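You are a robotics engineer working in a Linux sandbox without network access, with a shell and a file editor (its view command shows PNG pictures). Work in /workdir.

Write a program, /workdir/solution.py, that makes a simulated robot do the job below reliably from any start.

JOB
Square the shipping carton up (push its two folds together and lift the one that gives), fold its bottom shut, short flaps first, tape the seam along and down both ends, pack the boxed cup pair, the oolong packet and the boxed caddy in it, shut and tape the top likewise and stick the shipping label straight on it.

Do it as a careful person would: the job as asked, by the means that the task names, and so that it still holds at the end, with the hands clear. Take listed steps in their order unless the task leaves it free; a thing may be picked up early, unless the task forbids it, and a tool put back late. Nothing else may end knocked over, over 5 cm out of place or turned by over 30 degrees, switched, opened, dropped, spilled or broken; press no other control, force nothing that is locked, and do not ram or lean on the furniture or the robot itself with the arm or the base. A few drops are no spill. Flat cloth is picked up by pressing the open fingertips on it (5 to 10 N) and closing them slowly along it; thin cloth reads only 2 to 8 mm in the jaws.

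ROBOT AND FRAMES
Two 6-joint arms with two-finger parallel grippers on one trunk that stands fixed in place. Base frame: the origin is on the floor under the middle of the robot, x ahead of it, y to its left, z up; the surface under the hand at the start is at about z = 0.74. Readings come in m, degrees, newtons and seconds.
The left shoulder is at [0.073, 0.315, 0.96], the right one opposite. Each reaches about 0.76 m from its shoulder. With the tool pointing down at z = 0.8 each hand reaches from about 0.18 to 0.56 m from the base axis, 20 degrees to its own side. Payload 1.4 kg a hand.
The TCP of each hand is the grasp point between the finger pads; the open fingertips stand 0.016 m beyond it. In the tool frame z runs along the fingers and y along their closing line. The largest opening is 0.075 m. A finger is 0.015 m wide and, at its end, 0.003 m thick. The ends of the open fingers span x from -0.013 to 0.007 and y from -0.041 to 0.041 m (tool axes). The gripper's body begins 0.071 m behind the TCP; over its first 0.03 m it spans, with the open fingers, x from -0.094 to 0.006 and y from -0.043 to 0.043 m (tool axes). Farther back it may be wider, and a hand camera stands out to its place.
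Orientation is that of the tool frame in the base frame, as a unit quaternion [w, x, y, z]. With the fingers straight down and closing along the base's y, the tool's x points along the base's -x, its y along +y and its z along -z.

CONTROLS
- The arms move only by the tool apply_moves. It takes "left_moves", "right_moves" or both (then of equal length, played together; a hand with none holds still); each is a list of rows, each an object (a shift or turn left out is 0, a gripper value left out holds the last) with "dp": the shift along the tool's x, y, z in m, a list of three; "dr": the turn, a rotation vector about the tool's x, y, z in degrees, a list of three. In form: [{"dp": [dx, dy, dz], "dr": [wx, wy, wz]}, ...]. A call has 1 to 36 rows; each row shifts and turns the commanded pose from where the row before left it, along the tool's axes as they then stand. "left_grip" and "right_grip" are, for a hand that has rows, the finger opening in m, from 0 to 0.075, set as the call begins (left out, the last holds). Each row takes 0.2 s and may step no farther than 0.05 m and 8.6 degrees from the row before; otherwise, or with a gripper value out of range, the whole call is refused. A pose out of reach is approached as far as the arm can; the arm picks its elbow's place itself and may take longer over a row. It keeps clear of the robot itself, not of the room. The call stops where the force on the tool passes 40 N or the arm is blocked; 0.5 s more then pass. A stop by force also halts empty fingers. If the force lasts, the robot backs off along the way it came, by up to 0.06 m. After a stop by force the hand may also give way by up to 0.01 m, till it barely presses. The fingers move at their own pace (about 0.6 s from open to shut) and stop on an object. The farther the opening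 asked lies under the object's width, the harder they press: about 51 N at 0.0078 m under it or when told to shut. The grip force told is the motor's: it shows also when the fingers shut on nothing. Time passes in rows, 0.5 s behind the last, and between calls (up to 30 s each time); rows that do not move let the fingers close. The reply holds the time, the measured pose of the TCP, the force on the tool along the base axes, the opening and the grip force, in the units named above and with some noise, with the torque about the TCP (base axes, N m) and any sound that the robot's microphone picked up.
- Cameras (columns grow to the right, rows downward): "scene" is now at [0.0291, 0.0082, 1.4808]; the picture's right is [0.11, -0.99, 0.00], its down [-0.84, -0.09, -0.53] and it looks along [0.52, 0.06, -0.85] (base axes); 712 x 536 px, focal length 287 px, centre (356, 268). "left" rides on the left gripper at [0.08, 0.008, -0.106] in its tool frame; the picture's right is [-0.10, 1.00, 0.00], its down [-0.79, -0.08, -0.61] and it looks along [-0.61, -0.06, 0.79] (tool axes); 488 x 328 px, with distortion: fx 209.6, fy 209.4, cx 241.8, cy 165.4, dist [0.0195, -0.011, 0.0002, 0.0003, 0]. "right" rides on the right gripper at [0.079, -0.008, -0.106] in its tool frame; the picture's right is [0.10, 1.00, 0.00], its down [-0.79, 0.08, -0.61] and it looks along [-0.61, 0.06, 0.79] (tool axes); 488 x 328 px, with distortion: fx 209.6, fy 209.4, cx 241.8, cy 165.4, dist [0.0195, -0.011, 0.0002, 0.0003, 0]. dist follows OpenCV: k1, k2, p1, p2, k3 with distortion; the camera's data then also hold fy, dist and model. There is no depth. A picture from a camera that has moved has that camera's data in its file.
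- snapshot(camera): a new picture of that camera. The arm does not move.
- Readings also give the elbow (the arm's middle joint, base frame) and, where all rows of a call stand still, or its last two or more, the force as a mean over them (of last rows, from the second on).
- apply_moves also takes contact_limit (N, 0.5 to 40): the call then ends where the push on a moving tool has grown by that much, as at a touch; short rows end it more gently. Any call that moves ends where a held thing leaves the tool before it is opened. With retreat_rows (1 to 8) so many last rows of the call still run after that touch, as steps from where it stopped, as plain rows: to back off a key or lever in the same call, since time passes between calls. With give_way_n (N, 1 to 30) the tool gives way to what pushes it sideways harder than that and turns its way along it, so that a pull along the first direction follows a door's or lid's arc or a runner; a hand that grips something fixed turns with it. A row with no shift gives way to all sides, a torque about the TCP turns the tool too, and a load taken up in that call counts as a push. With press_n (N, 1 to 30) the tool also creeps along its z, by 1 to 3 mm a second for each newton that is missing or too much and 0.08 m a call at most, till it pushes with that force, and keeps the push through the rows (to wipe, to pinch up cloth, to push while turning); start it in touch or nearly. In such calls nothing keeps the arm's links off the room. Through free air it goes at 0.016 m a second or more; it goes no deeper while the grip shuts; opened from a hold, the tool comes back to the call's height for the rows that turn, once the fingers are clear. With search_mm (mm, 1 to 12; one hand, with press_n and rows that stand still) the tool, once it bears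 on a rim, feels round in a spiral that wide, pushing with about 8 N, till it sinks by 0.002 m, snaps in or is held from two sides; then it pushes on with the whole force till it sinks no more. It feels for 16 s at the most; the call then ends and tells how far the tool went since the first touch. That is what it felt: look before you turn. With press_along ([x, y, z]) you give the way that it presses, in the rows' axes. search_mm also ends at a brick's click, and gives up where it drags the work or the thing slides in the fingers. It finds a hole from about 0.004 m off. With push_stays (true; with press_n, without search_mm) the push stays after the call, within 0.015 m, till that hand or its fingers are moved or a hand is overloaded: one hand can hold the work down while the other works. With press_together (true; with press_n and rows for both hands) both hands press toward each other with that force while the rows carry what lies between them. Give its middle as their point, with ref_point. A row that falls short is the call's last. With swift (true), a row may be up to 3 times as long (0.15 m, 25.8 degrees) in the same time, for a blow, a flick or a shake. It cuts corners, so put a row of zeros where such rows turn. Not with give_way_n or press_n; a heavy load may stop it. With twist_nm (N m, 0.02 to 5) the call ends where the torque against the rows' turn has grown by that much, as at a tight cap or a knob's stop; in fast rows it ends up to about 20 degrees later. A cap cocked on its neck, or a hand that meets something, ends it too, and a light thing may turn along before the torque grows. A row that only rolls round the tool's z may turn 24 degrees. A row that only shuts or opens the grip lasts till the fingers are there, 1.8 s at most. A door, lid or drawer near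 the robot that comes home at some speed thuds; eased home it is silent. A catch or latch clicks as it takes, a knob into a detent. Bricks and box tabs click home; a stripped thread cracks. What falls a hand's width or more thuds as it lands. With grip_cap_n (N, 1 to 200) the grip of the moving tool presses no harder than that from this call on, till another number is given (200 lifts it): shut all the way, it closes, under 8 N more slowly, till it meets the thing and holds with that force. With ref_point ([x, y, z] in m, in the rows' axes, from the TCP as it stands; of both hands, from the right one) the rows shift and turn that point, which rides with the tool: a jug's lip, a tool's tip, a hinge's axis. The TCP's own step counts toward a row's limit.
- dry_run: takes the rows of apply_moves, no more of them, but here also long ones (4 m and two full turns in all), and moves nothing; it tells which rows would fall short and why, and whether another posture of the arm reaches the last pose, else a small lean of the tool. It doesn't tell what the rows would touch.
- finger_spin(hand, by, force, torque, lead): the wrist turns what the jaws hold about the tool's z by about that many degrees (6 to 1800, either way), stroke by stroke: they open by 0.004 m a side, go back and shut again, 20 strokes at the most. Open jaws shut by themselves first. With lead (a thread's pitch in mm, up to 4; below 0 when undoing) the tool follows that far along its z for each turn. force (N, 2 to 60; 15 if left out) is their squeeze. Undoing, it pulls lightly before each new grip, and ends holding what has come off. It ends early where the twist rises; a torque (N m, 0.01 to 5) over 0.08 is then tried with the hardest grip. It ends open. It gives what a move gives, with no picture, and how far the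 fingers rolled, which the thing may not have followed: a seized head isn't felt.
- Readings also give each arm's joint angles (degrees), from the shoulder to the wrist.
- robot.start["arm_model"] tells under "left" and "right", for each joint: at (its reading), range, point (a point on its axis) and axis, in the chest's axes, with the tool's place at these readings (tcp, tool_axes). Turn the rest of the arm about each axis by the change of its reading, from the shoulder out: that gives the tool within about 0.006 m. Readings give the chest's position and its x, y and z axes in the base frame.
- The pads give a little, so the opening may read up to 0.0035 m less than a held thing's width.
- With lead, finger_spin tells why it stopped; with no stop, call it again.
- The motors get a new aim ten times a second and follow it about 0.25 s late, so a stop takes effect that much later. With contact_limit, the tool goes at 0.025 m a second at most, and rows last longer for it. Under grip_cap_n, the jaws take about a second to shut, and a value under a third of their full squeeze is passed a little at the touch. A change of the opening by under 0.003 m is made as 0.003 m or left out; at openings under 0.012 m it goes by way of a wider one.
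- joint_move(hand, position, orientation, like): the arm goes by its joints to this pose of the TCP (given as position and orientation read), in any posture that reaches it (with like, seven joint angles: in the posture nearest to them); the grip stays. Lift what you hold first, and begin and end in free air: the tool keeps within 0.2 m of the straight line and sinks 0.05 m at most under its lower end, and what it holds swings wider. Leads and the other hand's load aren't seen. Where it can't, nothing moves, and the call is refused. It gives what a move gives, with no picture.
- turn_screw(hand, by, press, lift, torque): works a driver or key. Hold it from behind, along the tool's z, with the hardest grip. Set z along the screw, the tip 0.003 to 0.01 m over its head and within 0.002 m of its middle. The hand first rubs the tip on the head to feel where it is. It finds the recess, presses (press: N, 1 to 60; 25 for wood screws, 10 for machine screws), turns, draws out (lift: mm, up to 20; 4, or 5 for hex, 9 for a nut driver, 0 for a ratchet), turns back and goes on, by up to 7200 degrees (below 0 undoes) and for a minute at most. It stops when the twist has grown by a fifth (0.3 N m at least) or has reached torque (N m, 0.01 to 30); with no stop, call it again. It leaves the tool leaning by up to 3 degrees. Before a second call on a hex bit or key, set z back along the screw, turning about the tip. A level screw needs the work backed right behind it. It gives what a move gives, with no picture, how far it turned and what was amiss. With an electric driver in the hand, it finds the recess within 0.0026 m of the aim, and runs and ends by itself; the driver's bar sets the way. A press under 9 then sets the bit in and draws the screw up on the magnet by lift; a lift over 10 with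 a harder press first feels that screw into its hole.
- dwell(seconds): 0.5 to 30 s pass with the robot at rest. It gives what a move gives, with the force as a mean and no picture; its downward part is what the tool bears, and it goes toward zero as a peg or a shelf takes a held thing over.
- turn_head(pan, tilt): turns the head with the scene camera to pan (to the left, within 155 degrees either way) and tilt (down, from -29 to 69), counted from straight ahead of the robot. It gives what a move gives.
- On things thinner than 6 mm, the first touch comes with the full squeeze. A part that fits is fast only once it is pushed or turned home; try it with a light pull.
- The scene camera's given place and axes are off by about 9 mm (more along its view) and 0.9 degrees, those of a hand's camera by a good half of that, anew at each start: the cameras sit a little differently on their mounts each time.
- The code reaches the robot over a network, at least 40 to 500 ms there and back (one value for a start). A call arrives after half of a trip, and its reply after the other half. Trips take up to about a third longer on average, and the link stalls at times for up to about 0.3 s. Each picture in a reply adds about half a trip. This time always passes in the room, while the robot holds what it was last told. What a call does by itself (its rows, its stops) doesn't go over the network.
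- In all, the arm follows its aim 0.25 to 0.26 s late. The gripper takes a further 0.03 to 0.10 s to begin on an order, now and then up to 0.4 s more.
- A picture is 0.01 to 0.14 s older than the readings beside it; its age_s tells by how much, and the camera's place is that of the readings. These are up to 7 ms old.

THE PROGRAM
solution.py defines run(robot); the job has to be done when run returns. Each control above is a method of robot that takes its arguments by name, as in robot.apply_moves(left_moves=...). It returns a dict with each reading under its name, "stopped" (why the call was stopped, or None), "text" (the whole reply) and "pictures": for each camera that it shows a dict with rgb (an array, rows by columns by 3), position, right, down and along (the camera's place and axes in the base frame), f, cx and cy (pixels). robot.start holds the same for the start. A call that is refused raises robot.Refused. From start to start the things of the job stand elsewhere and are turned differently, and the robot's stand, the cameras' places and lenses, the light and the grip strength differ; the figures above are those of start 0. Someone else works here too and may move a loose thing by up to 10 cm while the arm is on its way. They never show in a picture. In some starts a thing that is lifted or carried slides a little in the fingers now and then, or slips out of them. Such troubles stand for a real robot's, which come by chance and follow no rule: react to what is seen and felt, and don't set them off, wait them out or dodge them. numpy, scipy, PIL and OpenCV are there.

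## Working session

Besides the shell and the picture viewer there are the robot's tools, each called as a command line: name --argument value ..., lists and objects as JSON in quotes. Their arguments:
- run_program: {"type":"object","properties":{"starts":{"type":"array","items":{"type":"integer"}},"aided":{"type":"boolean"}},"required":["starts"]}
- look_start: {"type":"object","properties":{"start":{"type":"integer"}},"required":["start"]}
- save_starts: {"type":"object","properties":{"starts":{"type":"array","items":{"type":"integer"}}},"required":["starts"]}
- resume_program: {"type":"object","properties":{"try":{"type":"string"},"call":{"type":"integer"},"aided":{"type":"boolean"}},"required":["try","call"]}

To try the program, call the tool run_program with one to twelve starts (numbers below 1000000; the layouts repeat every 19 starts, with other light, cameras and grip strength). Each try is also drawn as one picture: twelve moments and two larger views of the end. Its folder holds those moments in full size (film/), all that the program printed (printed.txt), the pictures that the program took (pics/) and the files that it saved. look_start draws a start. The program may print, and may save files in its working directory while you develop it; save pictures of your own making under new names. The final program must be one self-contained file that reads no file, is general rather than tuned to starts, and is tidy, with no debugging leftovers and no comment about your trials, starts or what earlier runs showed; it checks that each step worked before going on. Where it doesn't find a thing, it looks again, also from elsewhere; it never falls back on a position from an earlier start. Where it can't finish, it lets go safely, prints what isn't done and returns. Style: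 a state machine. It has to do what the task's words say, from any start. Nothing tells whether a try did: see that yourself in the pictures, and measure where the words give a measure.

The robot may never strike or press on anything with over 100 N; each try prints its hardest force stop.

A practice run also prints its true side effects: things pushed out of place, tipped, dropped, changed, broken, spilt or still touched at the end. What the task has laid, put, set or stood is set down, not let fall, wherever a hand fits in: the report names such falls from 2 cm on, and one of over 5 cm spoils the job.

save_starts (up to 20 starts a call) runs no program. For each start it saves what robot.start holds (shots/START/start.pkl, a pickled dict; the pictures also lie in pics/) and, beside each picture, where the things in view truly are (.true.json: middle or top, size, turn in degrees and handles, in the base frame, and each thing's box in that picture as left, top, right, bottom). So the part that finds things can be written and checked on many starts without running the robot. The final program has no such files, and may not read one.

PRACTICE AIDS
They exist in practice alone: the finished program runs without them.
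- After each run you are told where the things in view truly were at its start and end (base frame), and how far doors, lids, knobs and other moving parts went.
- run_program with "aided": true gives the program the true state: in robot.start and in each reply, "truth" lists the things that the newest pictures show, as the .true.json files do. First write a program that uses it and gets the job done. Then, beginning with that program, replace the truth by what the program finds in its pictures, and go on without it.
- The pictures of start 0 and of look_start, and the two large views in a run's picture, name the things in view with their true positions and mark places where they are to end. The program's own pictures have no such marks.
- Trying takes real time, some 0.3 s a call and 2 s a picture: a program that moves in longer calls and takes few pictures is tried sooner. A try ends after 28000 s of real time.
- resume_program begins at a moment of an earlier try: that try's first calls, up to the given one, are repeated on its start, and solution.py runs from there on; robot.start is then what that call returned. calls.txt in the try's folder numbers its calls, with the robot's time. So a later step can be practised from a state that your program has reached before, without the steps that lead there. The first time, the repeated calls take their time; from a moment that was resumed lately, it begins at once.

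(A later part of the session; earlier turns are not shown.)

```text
truly, at the start (base frame, m): shipping carton middle [0.451, 0.109, 0.742], turned -90.0 degrees; boxed cup pair middle [0.312, 0.384, 0.759], turned -35.0 degrees; shipping carton inside top [0.408, 0.109, 0.813], turned -90.0 degrees; oolong packet middle [0.453, 0.318, 0.757], turned 132.0 degrees; boxed caddy middle [0.554, 0.417, 0.76], turned -129.0 degrees; shipping label middle [0.628, -0.335, 0.815], turned -90.0 degrees; shipping carton back bottom flap middle [0.366, -0.03, 0.751], turned to 0.0 degrees (shut 90.0, open 0.0); shipping carton left bottom flap middle [0.371, 0.14, 0.748], turned to 0.0 degrees (shut 90.0, open 0.0); shipping carton front bottom flap middle [0.367, 0.109, 0.742], turned to 0.0 degrees (shut 90.0, open 0.0); shipping carton back wall middle [0.45, -0.031, 0.751], turned to 178.0 degrees (shut 90.0, open 0.0); shipping carton left wall middle [0.451, 0.139, 0.748], turned to 2.0 degrees (shut 90.0, open 0.0); shipping carton left top flap middle [0.531, 0.139, 0.748], turned to 0.0 degrees (shut 90.0, open 0.0); millstone lid middle [0.345, 0.51, 0.752], turned 90.0 degrees; shipping carton back top flap middle [0.534, -0.031, 0.751], turned to 0.0 degrees (shut 90.0, open 0.0); shipping carton front top flap middle [0.534, 0.109, 0.742], turned to 0.0 degrees (shut 90.0, open 0.0); red tape gun middle [0.422, -0.293, 0.769], turned -1.0 degrees
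truly, at the end (base frame, m): shipping carton middle [0.486, 0.002, 0.79], turned -86.0 degrees; shipping label middle [0.381, -0.003, 0.84], turned 5.0 degrees; tasting cup middle [0.24, -0.5, 0.754], turned 90.0 degrees; tasting cup middle [0.32, -0.5, 0.754], turned 90.0 degrees; millstone lid middle [0.345, 0.51, 0.752], turned 90.0 degrees; tasting cup middle [0.24, -0.58, 0.754], turned 90.0 degrees; tasting cup middle [0.32, -0.58, 0.754], turned 90.0 degrees; infuser basket middle [0.335, 0.6, 0.758], turned 90.0 degrees; tasting cup middle [0.4, -0.5, 0.754], turned 90.0 degrees; red tape gun middle [0.423, -0.294, 0.769], turned -2.0 degrees; tasting cup middle [0.4, -0.58, 0.754], turned 90.0 degrees; millstone bowl middle [0.475, 0.524, 0.771], turned -30.0 degrees; little teapot middle [0.489, -0.544, 0.765], turned -82.0 degrees; shipping carton left wall middle [0.407, 0.098, 0.79], turned to 90.0 degrees (shut 90.0, open 0.0); parts holder middle [0.335, 0.725, 0.757], turned -90.0 degrees; shipping carton right wall middle [0.423, -0.105, 0.79], turned to 90.0 degrees (shut 90.0, open 0.0)
truly, parts that move: shipping carton back bottom flap turns from 90 (shut) to 0 (open) degrees: 0 at the start, 0 to 90.3 on the way, 90 at the end; shipping carton left bottom flap turns from 90 (shut) to 0 (open) degrees: 0 at the start, -0.1 to 106.7 on the way, 89.7 at the end; shipping carton front bottom flap turns from 90 (shut) to 0 (open) degrees: 0 at the start, 0 to 90.3 on the way, 90 at the end; shipping carton back wall turns from 90 (shut) to 0 (open) degrees: 178 at the start, 45 to 178 on the way, 90 at the end; shipping carton left wall turns from 90 (shut) to 0 (open) degrees: 2 at the start, 2 to 135 on the way, 90 at the end; shipping carton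 left top flap turns from 90 (shut) to 0 (open) degrees: 0 at the start, 0 to 101.3 on the way, 89.8 at the end; shipping carton back top flap turns from 90 (shut) to 0 (open) degrees: 0 at the start, 0 to 90.3 on the way, 90.1 at the end; shipping carton front top flap turns from 90 (shut) to 0 (open) degrees: 0 at the start, -4.5 to 90.3 on the way, 90.1 at the end
the carton is packed, taped and labelled

start 1010: the program ran to its end; ended at 1647 s after 960 calls; force stops 0; side effects: none; picture: runs/102_start1010/film.png
truly, at the start (base frame, m): shipping carton middle [0.331, 0.196, 0.742], turned -63.0 degrees; boxed cup pair middle [0.276, 0.435, 0.759], turned -117.0 degrees; shipping carton inside top [0.294, 0.177, 0.813], turned -63.0 degrees; oolong packet middle [0.476, 0.343, 0.757], turned 88.0 degrees; boxed caddy middle [0.454, 0.524, 0.76], turned -99.0 degrees; shipping label middle [0.583, -0.2, 0.815], turned -94.0 degrees; shipping carton back bottom flap middle [0.319, 0.033, 0.751], turned to 0.0 degrees (shut 90.0, open 0.0); shipping carton front bottom flap middle [0.256, 0.158, 0.742], turned to 0.0 degrees (shut 90.0, open 0.0); shipping carton back wall middle [0.394, 0.071, 0.751], turned to 178.0 degrees (shut 90.0, open 0.0); shipping carton left bottom flap middle [0.246, 0.187, 0.748], turned to 0.0 degrees (shut 90.0, open 0.0); shipping carton left wall middle [0.318, 0.223, 0.748], turned to 2.0 degrees (shut 90.0, open 0.0); shipping carton left top flap middle [0.389, 0.258, 0.748], turned to 0.0 degrees (shut 90.0, open 0.0); shipping carton front top flap middle [0.406, 0.233, 0.742], turned to 0.0 degrees (shut 90.0, open 0.0); shipping carton back top flap middle [0.469, 0.108, 0.751], turned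 to 0.0 degrees (shut 90.0, open 0.0); red tape gun middle [0.379, -0.154, 0.769], turned -2.0 degrees; carton leaflet middle [0.617, 0.152, 0.886], turned -89.0 degrees
truly, at the end (base frame, m): shipping carton middle [0.477, 0.06, 0.79], turned -85.0 degrees; shipping label middle [0.367, 0.051, 0.84], turned 6.0 degrees; tasting cup middle [0.19, -0.4, 0.754], turned 90.0 degrees; tasting cup middle [0.19, -0.48, 0.754], turned 90.0 degrees; tasting cup middle [0.27, -0.4, 0.754], turned 90.0 degrees; tasting cup middle [0.27, -0.48, 0.754], turned 90.0 degrees; tasting cup middle [0.35, -0.4, 0.754], turned 90.0 degrees; tasting cup middle [0.35, -0.48, 0.754], turned 90.0 degrees; millstone lid middle [0.295, 0.61, 0.752], turned 90.0 degrees; little teapot middle [0.439, -0.444, 0.765], turned -82.0 degrees; shipping carton left wall middle [0.396, 0.155, 0.79], turned to 89.9 degrees (shut 90.0, open 0.0); shipping carton left top flap middle [0.4, 0.119, 0.834], turned to 89.9 degrees (shut 90.0, open 0.0); millstone bowl middle [0.425, 0.624, 0.771], turned -30.0 degrees; infuser basket middle [0.285, 0.7, 0.758], turned 90.0 degrees; little teapot lid middle [0.445, -0.56, 0.754], turned 90.0 degrees; lined presentation box middle [0.28, -0.7, 0.759], turned -90.0 degrees
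truly, parts that move: shipping carton back bottom flap turns from 90 (shut) to 0 (open) degrees: 0 at the start, 0 to 90.3 on the way, 90 at the end; shipping carton front bottom flap turns from 90 (shut) to 0 (open) degrees: 0 at the start, 0 to 90.4 on the way, 90 at the end; shipping carton back wall turns from 90 (shut) to 0 (open) degrees: 178 at the start, 45 to 178 on the way, 90.1 at the end; shipping carton left bottom flap turns from 90 (shut) to 0 (open) degrees: 0 at the start, 0 to 105.9 on the way, 89.7 at the end; shipping carton left wall turns from 90 (shut) to 0 (open) degrees: 2 at the start, 2 to 135 on the way, 89.9 at the end; shipping carton left top flap turns from 90 (shut) to 0 (open) degrees: 0 at the start, 0 to 101.3 on the way, 89.9 at the end; shipping carton front top flap turns from 90 (shut) to 0 (open) degrees: 0 at the start, -3.8 to 90.3 on the way, 90.2 at the end; shipping carton back top flap turns from 90 (shut) to 0 (open) degrees: 0 at the start, 0 to 90.4 on the way, 90.2 at the end
squaring the carton: what the left hand held has slipped out
taping the bottom: the tape gun has slid in the fingers
packing: what the left hand held has slipped out
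the carton is packed, taped and labelled

start 1011: the program ran to its end; ended at 1585 s after 815 calls; force stops 0; side effects: none; picture: runs/102_start1011/film.png
truly, at the start (base frame, m): shipping carton middle [0.476, 0.105, 0.742], turned -76.0 degrees; boxed cup pair middle [0.46, 0.397, 0.759], turned -154.0 degrees; shipping carton inside top [0.435, 0.095, 0.813], turned -76.0 degrees; oolong packet middle [0.589, 0.274, 0.757], turned 7.0 degrees; boxed caddy middle [0.68, 0.384, 0.76], turned 14.0 degrees; shipping label middle [0.734, -0.338, 0.815], turned -90.0 degrees; shipping carton back bottom flap middle [0.428, -0.051, 0.751], turned to 0.0 degrees (shut 90.0, open 0.0); shipping carton front bottom flap middle [0.395, 0.085, 0.742], turned to 0.0 degrees (shut 90.0, open 0.0); shipping carton left bottom flap middle [0.391, 0.115, 0.748], turned to 0.0 degrees (shut 90.0, open 0.0); shipping carton back wall middle [0.51, -0.031, 0.751], turned to 178.0 degrees (shut 90.0, open 0.0); shipping carton left wall middle [0.469, 0.135, 0.748], turned to 2.0 degrees (shut 90.0, open 0.0); infuser basket middle [0.435, 0.6, 0.758], turned 90.0 degrees; millstone lid middle [0.445, 0.51, 0.752], turned 90.0 degrees; crank handle middle [0.435, 0.679, 0.77], turned 90.0 degrees; shipping carton back top flap middle [0.591, -0.01, 0.751], turned to 0.0 degrees (shut 90.0, open 0.0); shipping carton left top flap middle [0.546, 0.154, 0.748], turned to 0.0 degrees (shut 90.0, open 0.0)
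truly, at the end (base frame, m): shipping carton middle [0.561, -0.015, 0.79], turned -84.0 degrees; shipping label middle [0.45, -0.022, 0.84], turned 7.0 degrees; tasting cup middle [0.34, -0.5, 0.754], turned 90.0 degrees; tasting cup middle [0.34, -0.58, 0.754], turned 90.0 degrees; tasting cup middle [0.42, -0.5, 0.754], turned 90.0 degrees; millstone lid middle [0.445, 0.51, 0.752], turned 90.0 degrees; tasting cup middle [0.42, -0.58, 0.754], turned 90.0 degrees; infuser basket middle [0.435, 0.6, 0.758], turned 90.0 degrees; tasting cup middle [0.5, -0.5, 0.754], turned 90.0 degrees; tasting cup middle [0.5, -0.58, 0.754], turned 90.0 degrees; millstone bowl middle [0.575, 0.524, 0.771], turned -30.0 degrees; red tape gun middle [0.53, -0.242, 0.769], turned 0.0 degrees
truly, parts that move: shipping carton back bottom flap turns from 90 (shut) to 0 (open) degrees: 0 at the start, 0 to 90.3 on the way, 90 at the end; shipping carton front bottom flap turns from 90 (shut) to 0 (open) degrees: 0 at the start, 0 to 90.3 on the way, 90 at the end; shipping carton left bottom flap turns from 90 (shut) to 0 (open) degrees: 0 at the start, 0 to 106.6 on the way, 89.7 at the end; shipping carton back wall turns from 90 (shut) to 0 (open) degrees: 178 at the start, 45 to 178 on the way, 90 at the end; shipping carton left wall turns from 90 (shut) to 0 (open) degrees: 2 at the start, 2 to 135 on the way, 90 at the end; shipping carton back top flap turns from 90 (shut) to 0 (open) degrees: 0 at the start, 0 to 90.3 on the way, 90.1 at the end; shipping carton left top flap turns from 90 (shut) to 0 (open) degrees: 0 at the start, -1.4 to 101.3 on the way, 89.8 at the end; shipping carton front top flap turns from 90 (shut) to 0 (open) degrees: 0 at the start, -4.3 to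 90.3 on the way, 90.1 at the end
squaring the carton: the carton has not opened
the carton is packed, taped and labelled
```

```bash
cd /workdir; md5sum solution.py keep/v1.py; ls -d runs/102_* ; ls runs/102_start1000 | head -20; ls runs/102_start1000/film; cat tmp/pic.py; cat ck.py; wc -l solution.py
```

```text
c1f436974673fa4a4fe4a7734b6a4a4c  solution.py
c1f436974673fa4a4fe4a7734b6a4a4c  keep/v1.py
runs/102_start1000
runs/102_start1001
runs/102_start1002
runs/102_start1003
runs/102_start1004
runs/102_start1005
runs/102_start1006
runs/102_start1007
runs/102_start1008
runs/102_start1009
runs/102_start1010
runs/102_start1011
calls.txt
film
film.png
pics
printed.txt
solution.py
00_0s.png
01_643s.png
02_961s.png
03_1096s.png
04_1154s.png
05_1216s.png
06_1396s.png
07_1428s.png
08_1521s.png
09_1578s.png
10_1632s.png
11_1657s.png
exec(open('/workdir/ck.py').read())
# pic.py run scale call:name[:x0,y0,x1,y1] ...
d=rundir(sys.argv[1]); sc=float(sys.argv[2]); ims=[]
for a in sys.argv[3:]:
    n,name,*c=a.split(':'); im=picture(d,int(n),name)[:,:,::-1]
    if c: x0,y0,x1,y1=map(int,c[0].split(',')); im=im[y0:y1,x0:x1]
    ims.append(cv2.resize(im,None,fx=sc,fy=sc,interpolation=cv2.INTER_CUBIC))
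H=max(i.shape[0] for i in ims)
cv2.imwrite('/workdir/tmp/a.png',np.hstack([cv2.copyMakeBorder(i,0,H-i.shape[0],0,0,0) for i in ims]))
exec(open('/workdir/load.py').read())
__name__='__main__'
exec(compile(open('/workdir/src/x_dev.py').read(),'x_dev','exec'))
def rundir(r): return sorted(glob.glob('/workdir/runs/'+r+'*'))[0]
def ck(r,n):
    J=Dev.__new__(Dev); J.__dict__,g=loads(open(rundir(r)+'/ck_%04d.z'%n,'rb').read()); return J
def fitfile(r,n,tag='carton'):
    d=rundir(r); (thing,views,spread,others,reach),T,g=loads(open(glob.glob(d+'/fit_%04d_%s.z'%(n,tag))[0],'rb').read())
    for v in views:
        v.rgb=picture(d,v.call,v.name); v.hidden=np.unpackbits(v.hidden)[:v.rgb.shape[0]*v.rgb.shape[1]].reshape(v.rgb.shape[:2])>0
    return thing,views,spread,others,reach,T,g
def picture(d,call,name):
    L=[l.split() for l in open(d+'/calls.txt')]; P=sorted(glob.glob(d+'/pics/*.png'),key=lambda f:int(os.path.basename(f).split('_')[0]))
    S=[int(l[0]) for l in L if l[3]=='snapshot']; f=P[len(P)-len(S)+S.index(call)]; assert name in f,(f,name)
    return cv2.imread(f)[:,:,::-1].copy()
def explain(J,needs):
    room=J.bench.room('carton',*GOODS)
    for nd in needs:
        if isinstance(nd,dict):
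            o=''
            for h,p in nd.items():
                q,m=J.arms[h].ik(p); B=np.vstack(J.arms[h].ball_groups(q,.03)); G=[room.gap(b[None]) for b in B]; o+=' %s joint %.0f room %.0f ball %d at %s body %.0f;'%(h,m,min(G)*1000,np.argmin(G),mm(B[np.argmin(G),:3]),BODY.gap(B[5:])*1000)
            print(o)
        elif isinstance(nd,np.ndarray): print(' balls',round(room.gap(nd)*1000))
        elif not isinstance(nd,Thing): print(' num %.2f'%nd)
def topmap(B,sc=2):
    im=np.dstack([np.where(B.inside>0,255,120)]*3).astype(np.uint8); im[B.free==0]=(0,0,160); im=cv2.resize(im,None,fx=sc,fy=sc,interpolation=0)
    for b in B.room().boxes[1:]:
        c=((corners(b)[:,:2]-MAP_CORNER)/CELL+.5)[:,::-1]*sc; cv2.polylines(im,[cv2.convexHull(c.astype(np.int32))],True,(0,150,0),1)
    return im[::-1,::-1][30*sc:-50*sc,50*sc:-60*sc].copy()
2811 solution.py
```

View /workdir/runs/102_start1010/film.png

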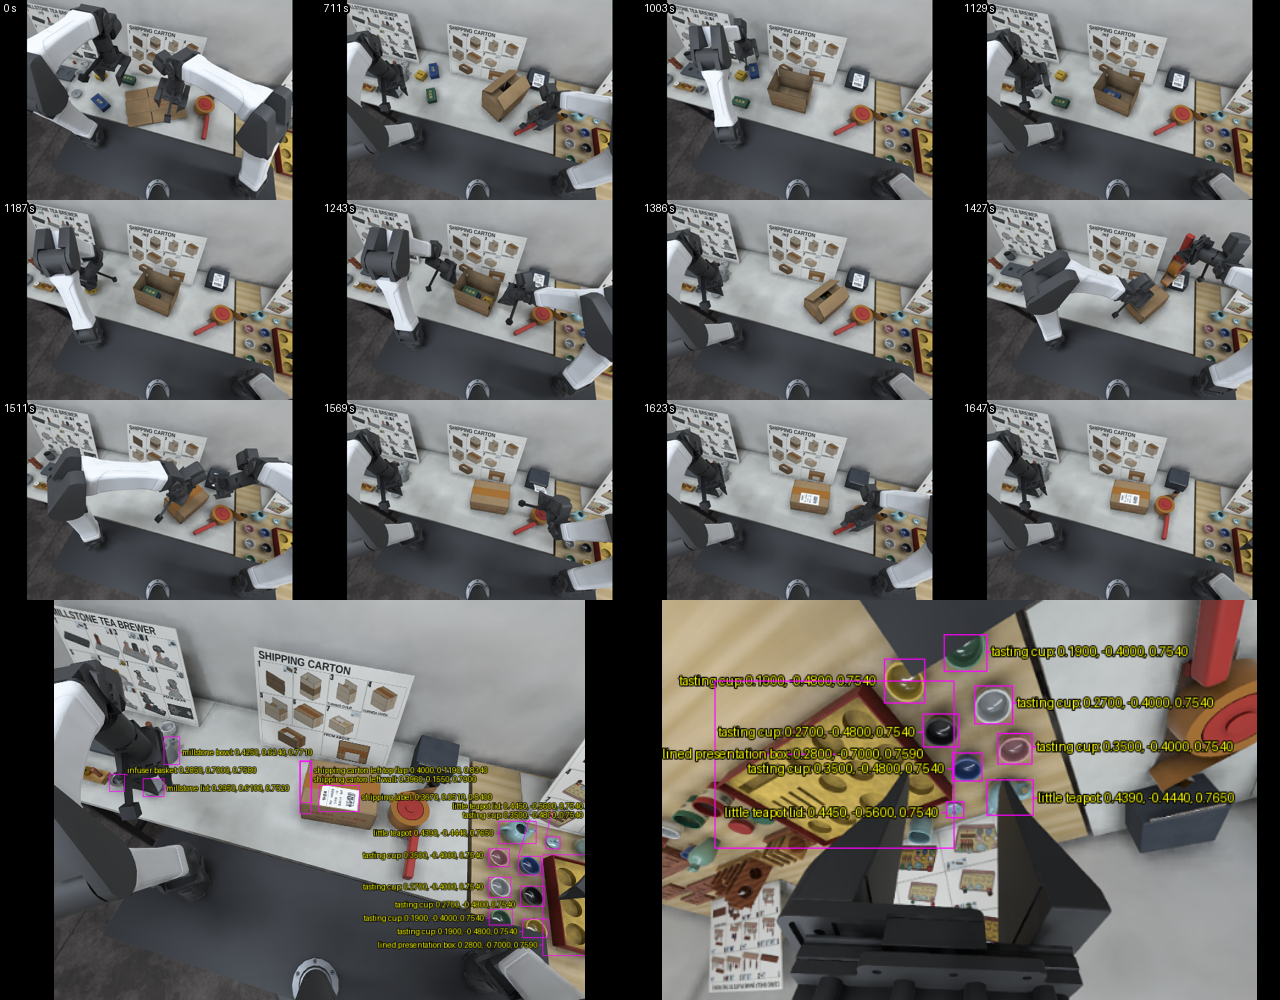

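```bash
cd /workdir; cat runs/102_start1010/printed.txt | head -40; grep -c snapshot runs/102_start1010/calls.txt; grep snapshot runs/102_start1010/calls.txt | awk '{printf "%s:%s:%s ", $1,$2,$4}' | fold -w 200; head -3 runs/102_start1010/calls.txt; wc -l src/*.py
```

```text
squaring the carton: what the left hand held has slipped out
taping the bottom: the tape gun has slid in the fingers
packing: what the left hand held has slipped out
the carton is packed, taped and labelled
296
2:6.8:snapshot 4:11.8:snapshot 6:15.4:snapshot 8:18.2:snapshot 10:23.9:snapshot 12:27.9:snapshot 14:32.2:snapshot 17:41.8:snapshot 19:46.5:snapshot 21:50.5:snapshot 23:54.8:snapshot 25:58.4:snapshot 2
7:62.8:snapshot 30:75.0:snapshot 32:78.8:snapshot 34:83.2:snapshot 36:88.2:snapshot 38:92.1:snapshot 40:96.3:snapshot 42:101.0:snapshot 44:108.9:snapshot 46:113.2:snapshot 48:117.6:snapshot 50:121.2:s
napshot 52:127.9:snapshot 56:149.8:snapshot 58:151.0:snapshot 60:174.6:snapshot 61:174.7:snapshot 68:183.1:snapshot 69:183.2:snapshot 71:186.9:snapshot 72:187.0:snapshot 78:194.8:snapshot 79:194.9:sna
pshot 81:199.3:snapshot 82:199.3:snapshot 89:208.8:snapshot 90:208.9:snapshot 92:214.5:snapshot 93:214.6:snapshot 99:221.7:snapshot 100:221.7:snapshot 102:229.2:snapshot 103:229.2:snapshot 110:239.0:s
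napshot 111:239.1:snapshot 120:252.3:snapshot 121:252.5:snapshot 123:253.7:snapshot 125:260.4:snapshot 126:260.4:snapshot 133:270.1:snapshot 134:270.2:snapshot 136:274.5:snapshot 137:274.6:snapshot 14
3:281.7:snapshot 144:281.8:snapshot 146:288.1:snapshot 147:288.1:snapshot 148:288.2:snapshot 160:306.9:snapshot 162:313.1:snapshot 163:313.2:snapshot 164:313.3:snapshot 196:364.5:snapshot 197:364.6:sn
apshot 198:364.7:snapshot 201:373.4:snapshot 203:378.4:snapshot 204:378.4:snapshot 211:388.2:snapshot 212:388.3:snapshot 214:391.2:snapshot 215:391.2:snapshot 221:398.3:snapshot 222:398.4:snapshot 224
:406.2:snapshot 225:406.2:snapshot 226:406.3:snapshot 241:432.3:snapshot 242:432.4:snapshot 243:432.5:snapshot 245:438.0:snapshot 247:445.1:snapshot 248:445.2:snapshot 249:445.2:snapshot 268:482.2:sna
pshot 269:482.3:snapshot 277:493.8:snapshot 278:493.9:snapshot 294:524.6:snapshot 295:524.7:snapshot 296:524.8:snapshot 298:531.3:snapshot 300:566.3:snapshot 301:566.4:snapshot 308:574.9:snapshot 309:
575.0:snapshot 311:577.3:snapshot 312:577.4:snapshot 318:584.5:snapshot 319:584.6:snapshot 321:590.6:snapshot 322:590.7:snapshot 323:590.7:snapshot 337:613.9:snapshot 339:620.0:snapshot 340:620.2:snap
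shot 347:628.8:snapshot 348:628.9:snapshot 351:643.3:snapshot 352:643.4:snapshot 358:650.9:snapshot 359:651.0:snapshot 360:651.1:snapshot 361:651.2:snapshot 362:651.3:snapshot 369:671.3:snapshot 370:6
71.4:snapshot 376:678.9:snapshot 377:679.0:snapshot 379:684.9:snapshot 381:692.9:snapshot 382:692.9:snapshot 389:701.2:snapshot 390:701.3:snapshot 392:703.4:snapshot 393:703.5:snapshot 399:710.9:snaps
hot 400:711.0:snapshot 403:720.3:snapshot 404:720.4:snapshot 411:728.7:snapshot 412:728.8:snapshot 416:746.9:snapshot 417:747.0:snapshot 423:753.8:snapshot 424:753.8:snapshot 425:754.0:snapshot 426:75
4.0:snapshot 427:754.1:snapshot 462:823.1:snapshot 463:823.1:snapshot 469:830.4:snapshot 470:830.5:snapshot 472:837.5:snapshot 473:837.6:snapshot 474:837.6:snapshot 476:840.3:snapshot 477:840.4:snapsh
ot 478:840.4:snapshot 481:850.0:snapshot 483:857.0:snapshot 484:857.0:snapshot 485:857.1:snapshot 499:880.3:snapshot 501:888.4:snapshot 502:888.5:snapshot 503:888.6:snapshot 517:914.7:snapshot 518:914
.8:snapshot 519:914.9:snapshot 522:923.6:snapshot 524:928.5:snapshot 525:928.6:snapshot 532:938.4:snapshot 533:938.5:snapshot 535:942.0:snapshot 536:942.1:snapshot 542:949.0:snapshot 543:949.1:snapsho
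t 546:960.3:snapshot 547:960.4:snapshot 548:960.4:snapshot 562:985.6:snapshot 563:985.7:snapshot 564:985.7:snapshot 567:994.5:snapshot 569:1003.0:snapshot 570:1003.0:snapshot 577:1012.5:snapshot 578:1
012.6:snapshot 580:1016.0:snapshot 581:1016.1:snapshot 587:1023.2:snapshot 588:1023.3:snapshot 590:1027.0:snapshot 592:1032.3:snapshot 593:1032.3:snapshot 600:1042.0:snapshot 601:1042.1:snapshot 609:1
056.5:snapshot 611:1061.9:snapshot 613:1067.2:snapshot 614:1067.4:snapshot 616:1074.4:snapshot 617:1074.5:snapshot 618:1074.5:snapshot 629:1092.2:snapshot 631:1097.9:snapshot 632:1098.0:snapshot 639:1
107.6:snapshot 640:1107.7:snapshot 642:1111.8:snapshot 643:1111.9:snapshot 644:1112.1:snapshot 645:1112.1:snapshot 651:1123.7:snapshot 653:1129.2:snapshot 655:1135.7:snapshot 656:1135.8:snapshot 663:1
145.6:snapshot 664:1145.7:snapshot 666:1150.5:snapshot 667:1150.5:snapshot 668:1150.7:snapshot 669:1150.8:snapshot 675:1161.3:snapshot 677:1166.8:snapshot 679:1174.7:snapshot 680:1174.8:snapshot 687:1
184.2:snapshot 688:1184.3:snapshot 690:1186.8:snapshot 691:1186.9:snapshot 697:1194.1:snapshot 698:1194.2:snapshot 700:1198.7:snapshot 702:1203.1:snapshot 703:1203.2:snapshot 710:1212.9:snapshot 711:1
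212.9:snapshot 713:1219.8:snapshot 714:1219.8:snapshot 715:1220.0:snapshot 716:1220.0:snapshot 722:1231.7:snapshot 724:1236.9:snapshot 726:1243.2:snapshot 727:1243.3:snapshot 728:1243.4:snapshot 740:1
262.0:snapshot 742:1268.8:snapshot 743:1268.9:snapshot 744:1269.0:snapshot 761:1301.2:snapshot 762:1301.2:snapshot 771:1313.5:snapshot 772:1313.6:snapshot 787:1344.5:snapshot 788:1344.6:snapshot 789:1
344.7:snapshot 791:1350.7:snapshot 793:1363.4:snapshot 794:1363.5:snapshot 795:1363.6:snapshot 808:1386.3:snapshot 810:1392.5:snapshot 811:1392.5:snapshot 818:1401.3:snapshot 819:1401.3:snapshot 823:1
419.7:snapshot 824:1419.8:snapshot 830:1426.7:snapshot 831:1426.7:snapshot 832:1426.9:snapshot 833:1427.0:snapshot 834:1427.0:snapshot 869:1496.5:snapshot 870:1496.6:snapshot 876:1503.8:snapshot 877:1
503.9:snapshot 879:1510.9:snapshot 880:1511.0:snapshot 881:1511.0:snapshot 884:1522.2:snapshot 886:1528.8:snapshot 887:1528.9:snapshot 888:1529.0:snapshot 902:1550.2:snapshot 911:1569.3:snapshot 914:1
574.8:snapshot 915:1574.9:snapshot 934:1612.1:snapshot 935:1612.2:snapshot 936:1612.3:snapshot 938:1618.2:snapshot 940:1622.9:snapshot 941:1623.0:snapshot 948:1631.3:snapshot 949:1631.4:snapshot 951:1
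634.5:snapshot 952:1634.6:snapshot 958:1642.2:snapshot 959:1642.2:snapshot 1 6.8 s apply_moves
2 6.8 s snapshot
3 11.7 s apply_moves
   247 src/p1_geometry.py
   298 src/p2_arms.py
   273 src/p3_calib.py
   420 src/p4_things.py
   119 src/p5_bench.py
   153 src/p6_poses.py
   222 src/p7_plan.py
   431 src/p8_worker.py
   648 src/p9_job.py
   138 src/x_dev.py
  2949 total
```

```bash
cd /workdir; cat > tmp/mont.py <<'EOF'
import glob,os,sys,json,cv2,numpy as np
def snaps(d):
    L=[l.split() for l in open(d+'/calls.txt')]; P=sorted(glob.glob(d+'/pics/*.png'),key=lambda f:int(os.path.basename(f).split('_')[0]))
    S=[(int(l[0]),float(l[1])) for l in L if l[3]=='snapshot']
    P=P[len(P)-len(S):]
    return [(c,t,f,os.path.basename(f).split('_')[1][:-4]) for (c,t),f in zip(S,P)]
if __name__=='__main__':
    for d in sorted(glob.glob('/workdir/runs/'+sys.argv[1]+'*')):
        S=snaps(d)
        gaps=[i for i in range(1,len(S)) if S[i][0]-S[i-1][0]>=30 and S[i][1]-S[i-1][1]>58]
        print(os.path.basename(d),[(S[i][0],S[i][1]) for i in gaps], len(S))
        i=gaps[0]
        print('   ',' '.join('%d:%s'%(s[0],s[3][0]) for s in S[i:i+20]))
EOF
python3 tmp/mont.py 102; ls runs/102_start1010/pics | tail -4; cat runs/102_start1010/pics/$(ls runs/102_start1010/pics | grep json | tail -1) | head -c 600
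```

```text
102_start1000 [(477, 846.0), (860, 1503.1)] 293
    477:s 478:r 484:s 485:r 487:s 488:l 489:r 491:s 492:l 493:r 496:s 498:s 499:l 500:r 513:s 515:s 516:l 517:r 531:s 532:l
102_start1001 [(395, 800.4), (693, 1388.7)] 236
    395:s 396:r 402:s 403:r 405:s 406:l 407:r 410:s 412:s 413:l 414:r 428:s 430:s 431:l 432:r 446:s 447:l 448:r 450:s 452:s
102_start1002 [(378, 704.7), (702, 1273.0)] 233
    378:s 379:r 385:s 386:r 388:s 389:l 390:r 393:s 395:s 396:l 397:r 411:s 413:s 414:l 415:r 429:s 430:l 431:r 433:s 435:s
102_start1003 [(591, 1127.5), (930, 1758.2)] 309
    591:s 592:r 598:s 599:r 601:s 602:l 603:r 606:s 608:s 609:l 610:r 624:s 626:s 627:l 628:r 642:s 643:l 644:r 647:s 649:s
102_start1004 [(394, 761.3), (809, 1522.7)] 272
    394:s 395:r 401:s 402:r 404:s 405:l 406:r 409:s 411:s 412:l 413:r 426:s 428:s 429:l 436:s 437:l 439:s 440:l 446:s 447:l
102_start1005 [(479, 848.6), (798, 1431.0)] 268
    479:s 480:r 486:s 487:r 489:s 490:l 491:r 493:s 494:l 495:r 497:s 499:s 500:l 501:r 515:s 517:s 518:l 519:r 533:s 534:l
102_start1006 [(414, 879.8), (737, 1533.3)] 243
    414:s 415:r 421:s 422:r 424:s 425:l 426:r 428:s 429:l 430:r 433:s 435:s 436:l 437:r 451:s 453:s 454:l 455:r 469:s 470:l
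102_start1007 [(407, 777.0), (809, 1479.5)] 269
    407:s 408:r 414:s 415:r 417:s 418:l 419:r 421:s 422:l 423:r 426:s 428:s 429:l 430:r 444:s 446:s 447:l 448:r 462:s 463:l
102_start1008 [(394, 763.7), (710, 1378.2)] 239
    394:s 395:r 401:s 402:r 404:s 405:l 406:r 408:s 409:l 410:r 412:s 414:s 415:l 416:r 429:s 431:s 432:l 433:r 447:s 448:l
102_start1009 [(364, 651.4), (723, 1255.5)] 245
    364:s 365:r 371:s 372:r 374:s 375:l 376:r 378:s 379:l 380:r 383:s 385:s 386:l 387:r 401:s 403:s 404:l 405:r 419:s 420:l
102_start1010 [(462, 823.1), (869, 1496.5)] 296
    462:s 463:r 469:s 470:r 472:s 473:l 474:r 476:s 477:l 478:r 481:s 483:s 484:l 485:r 499:s 501:s 502:l 503:r 517:s 518:l
102_start1011 [(360, 721.3), (719, 1408.2)] 241
    360:s 361:r 367:s 368:r 370:s 371:l 372:r 374:s 375:l 376:r 379:s 381:s 382:l 383:r 396:s 398:s 399:l 400:r 414:s 415:l
984_scene.json
984_scene.png
985_right.json
985_right.png
{"position": [0.2304, -0.1822, 0.9398], "right": [-0.1082, 0.9941, -0.006], "down": [0.8756, 0.0982, 0.4731], "along": [0.4709, 0.0459, -0.881], "f": 209.6, "cx": 241.8, "cy": 165.4, "fy": 209.4, "dist": [0.0195, -0.011, 0.0002, 0.0003, 0], "model": "radial", "age_s": 0.113}
```

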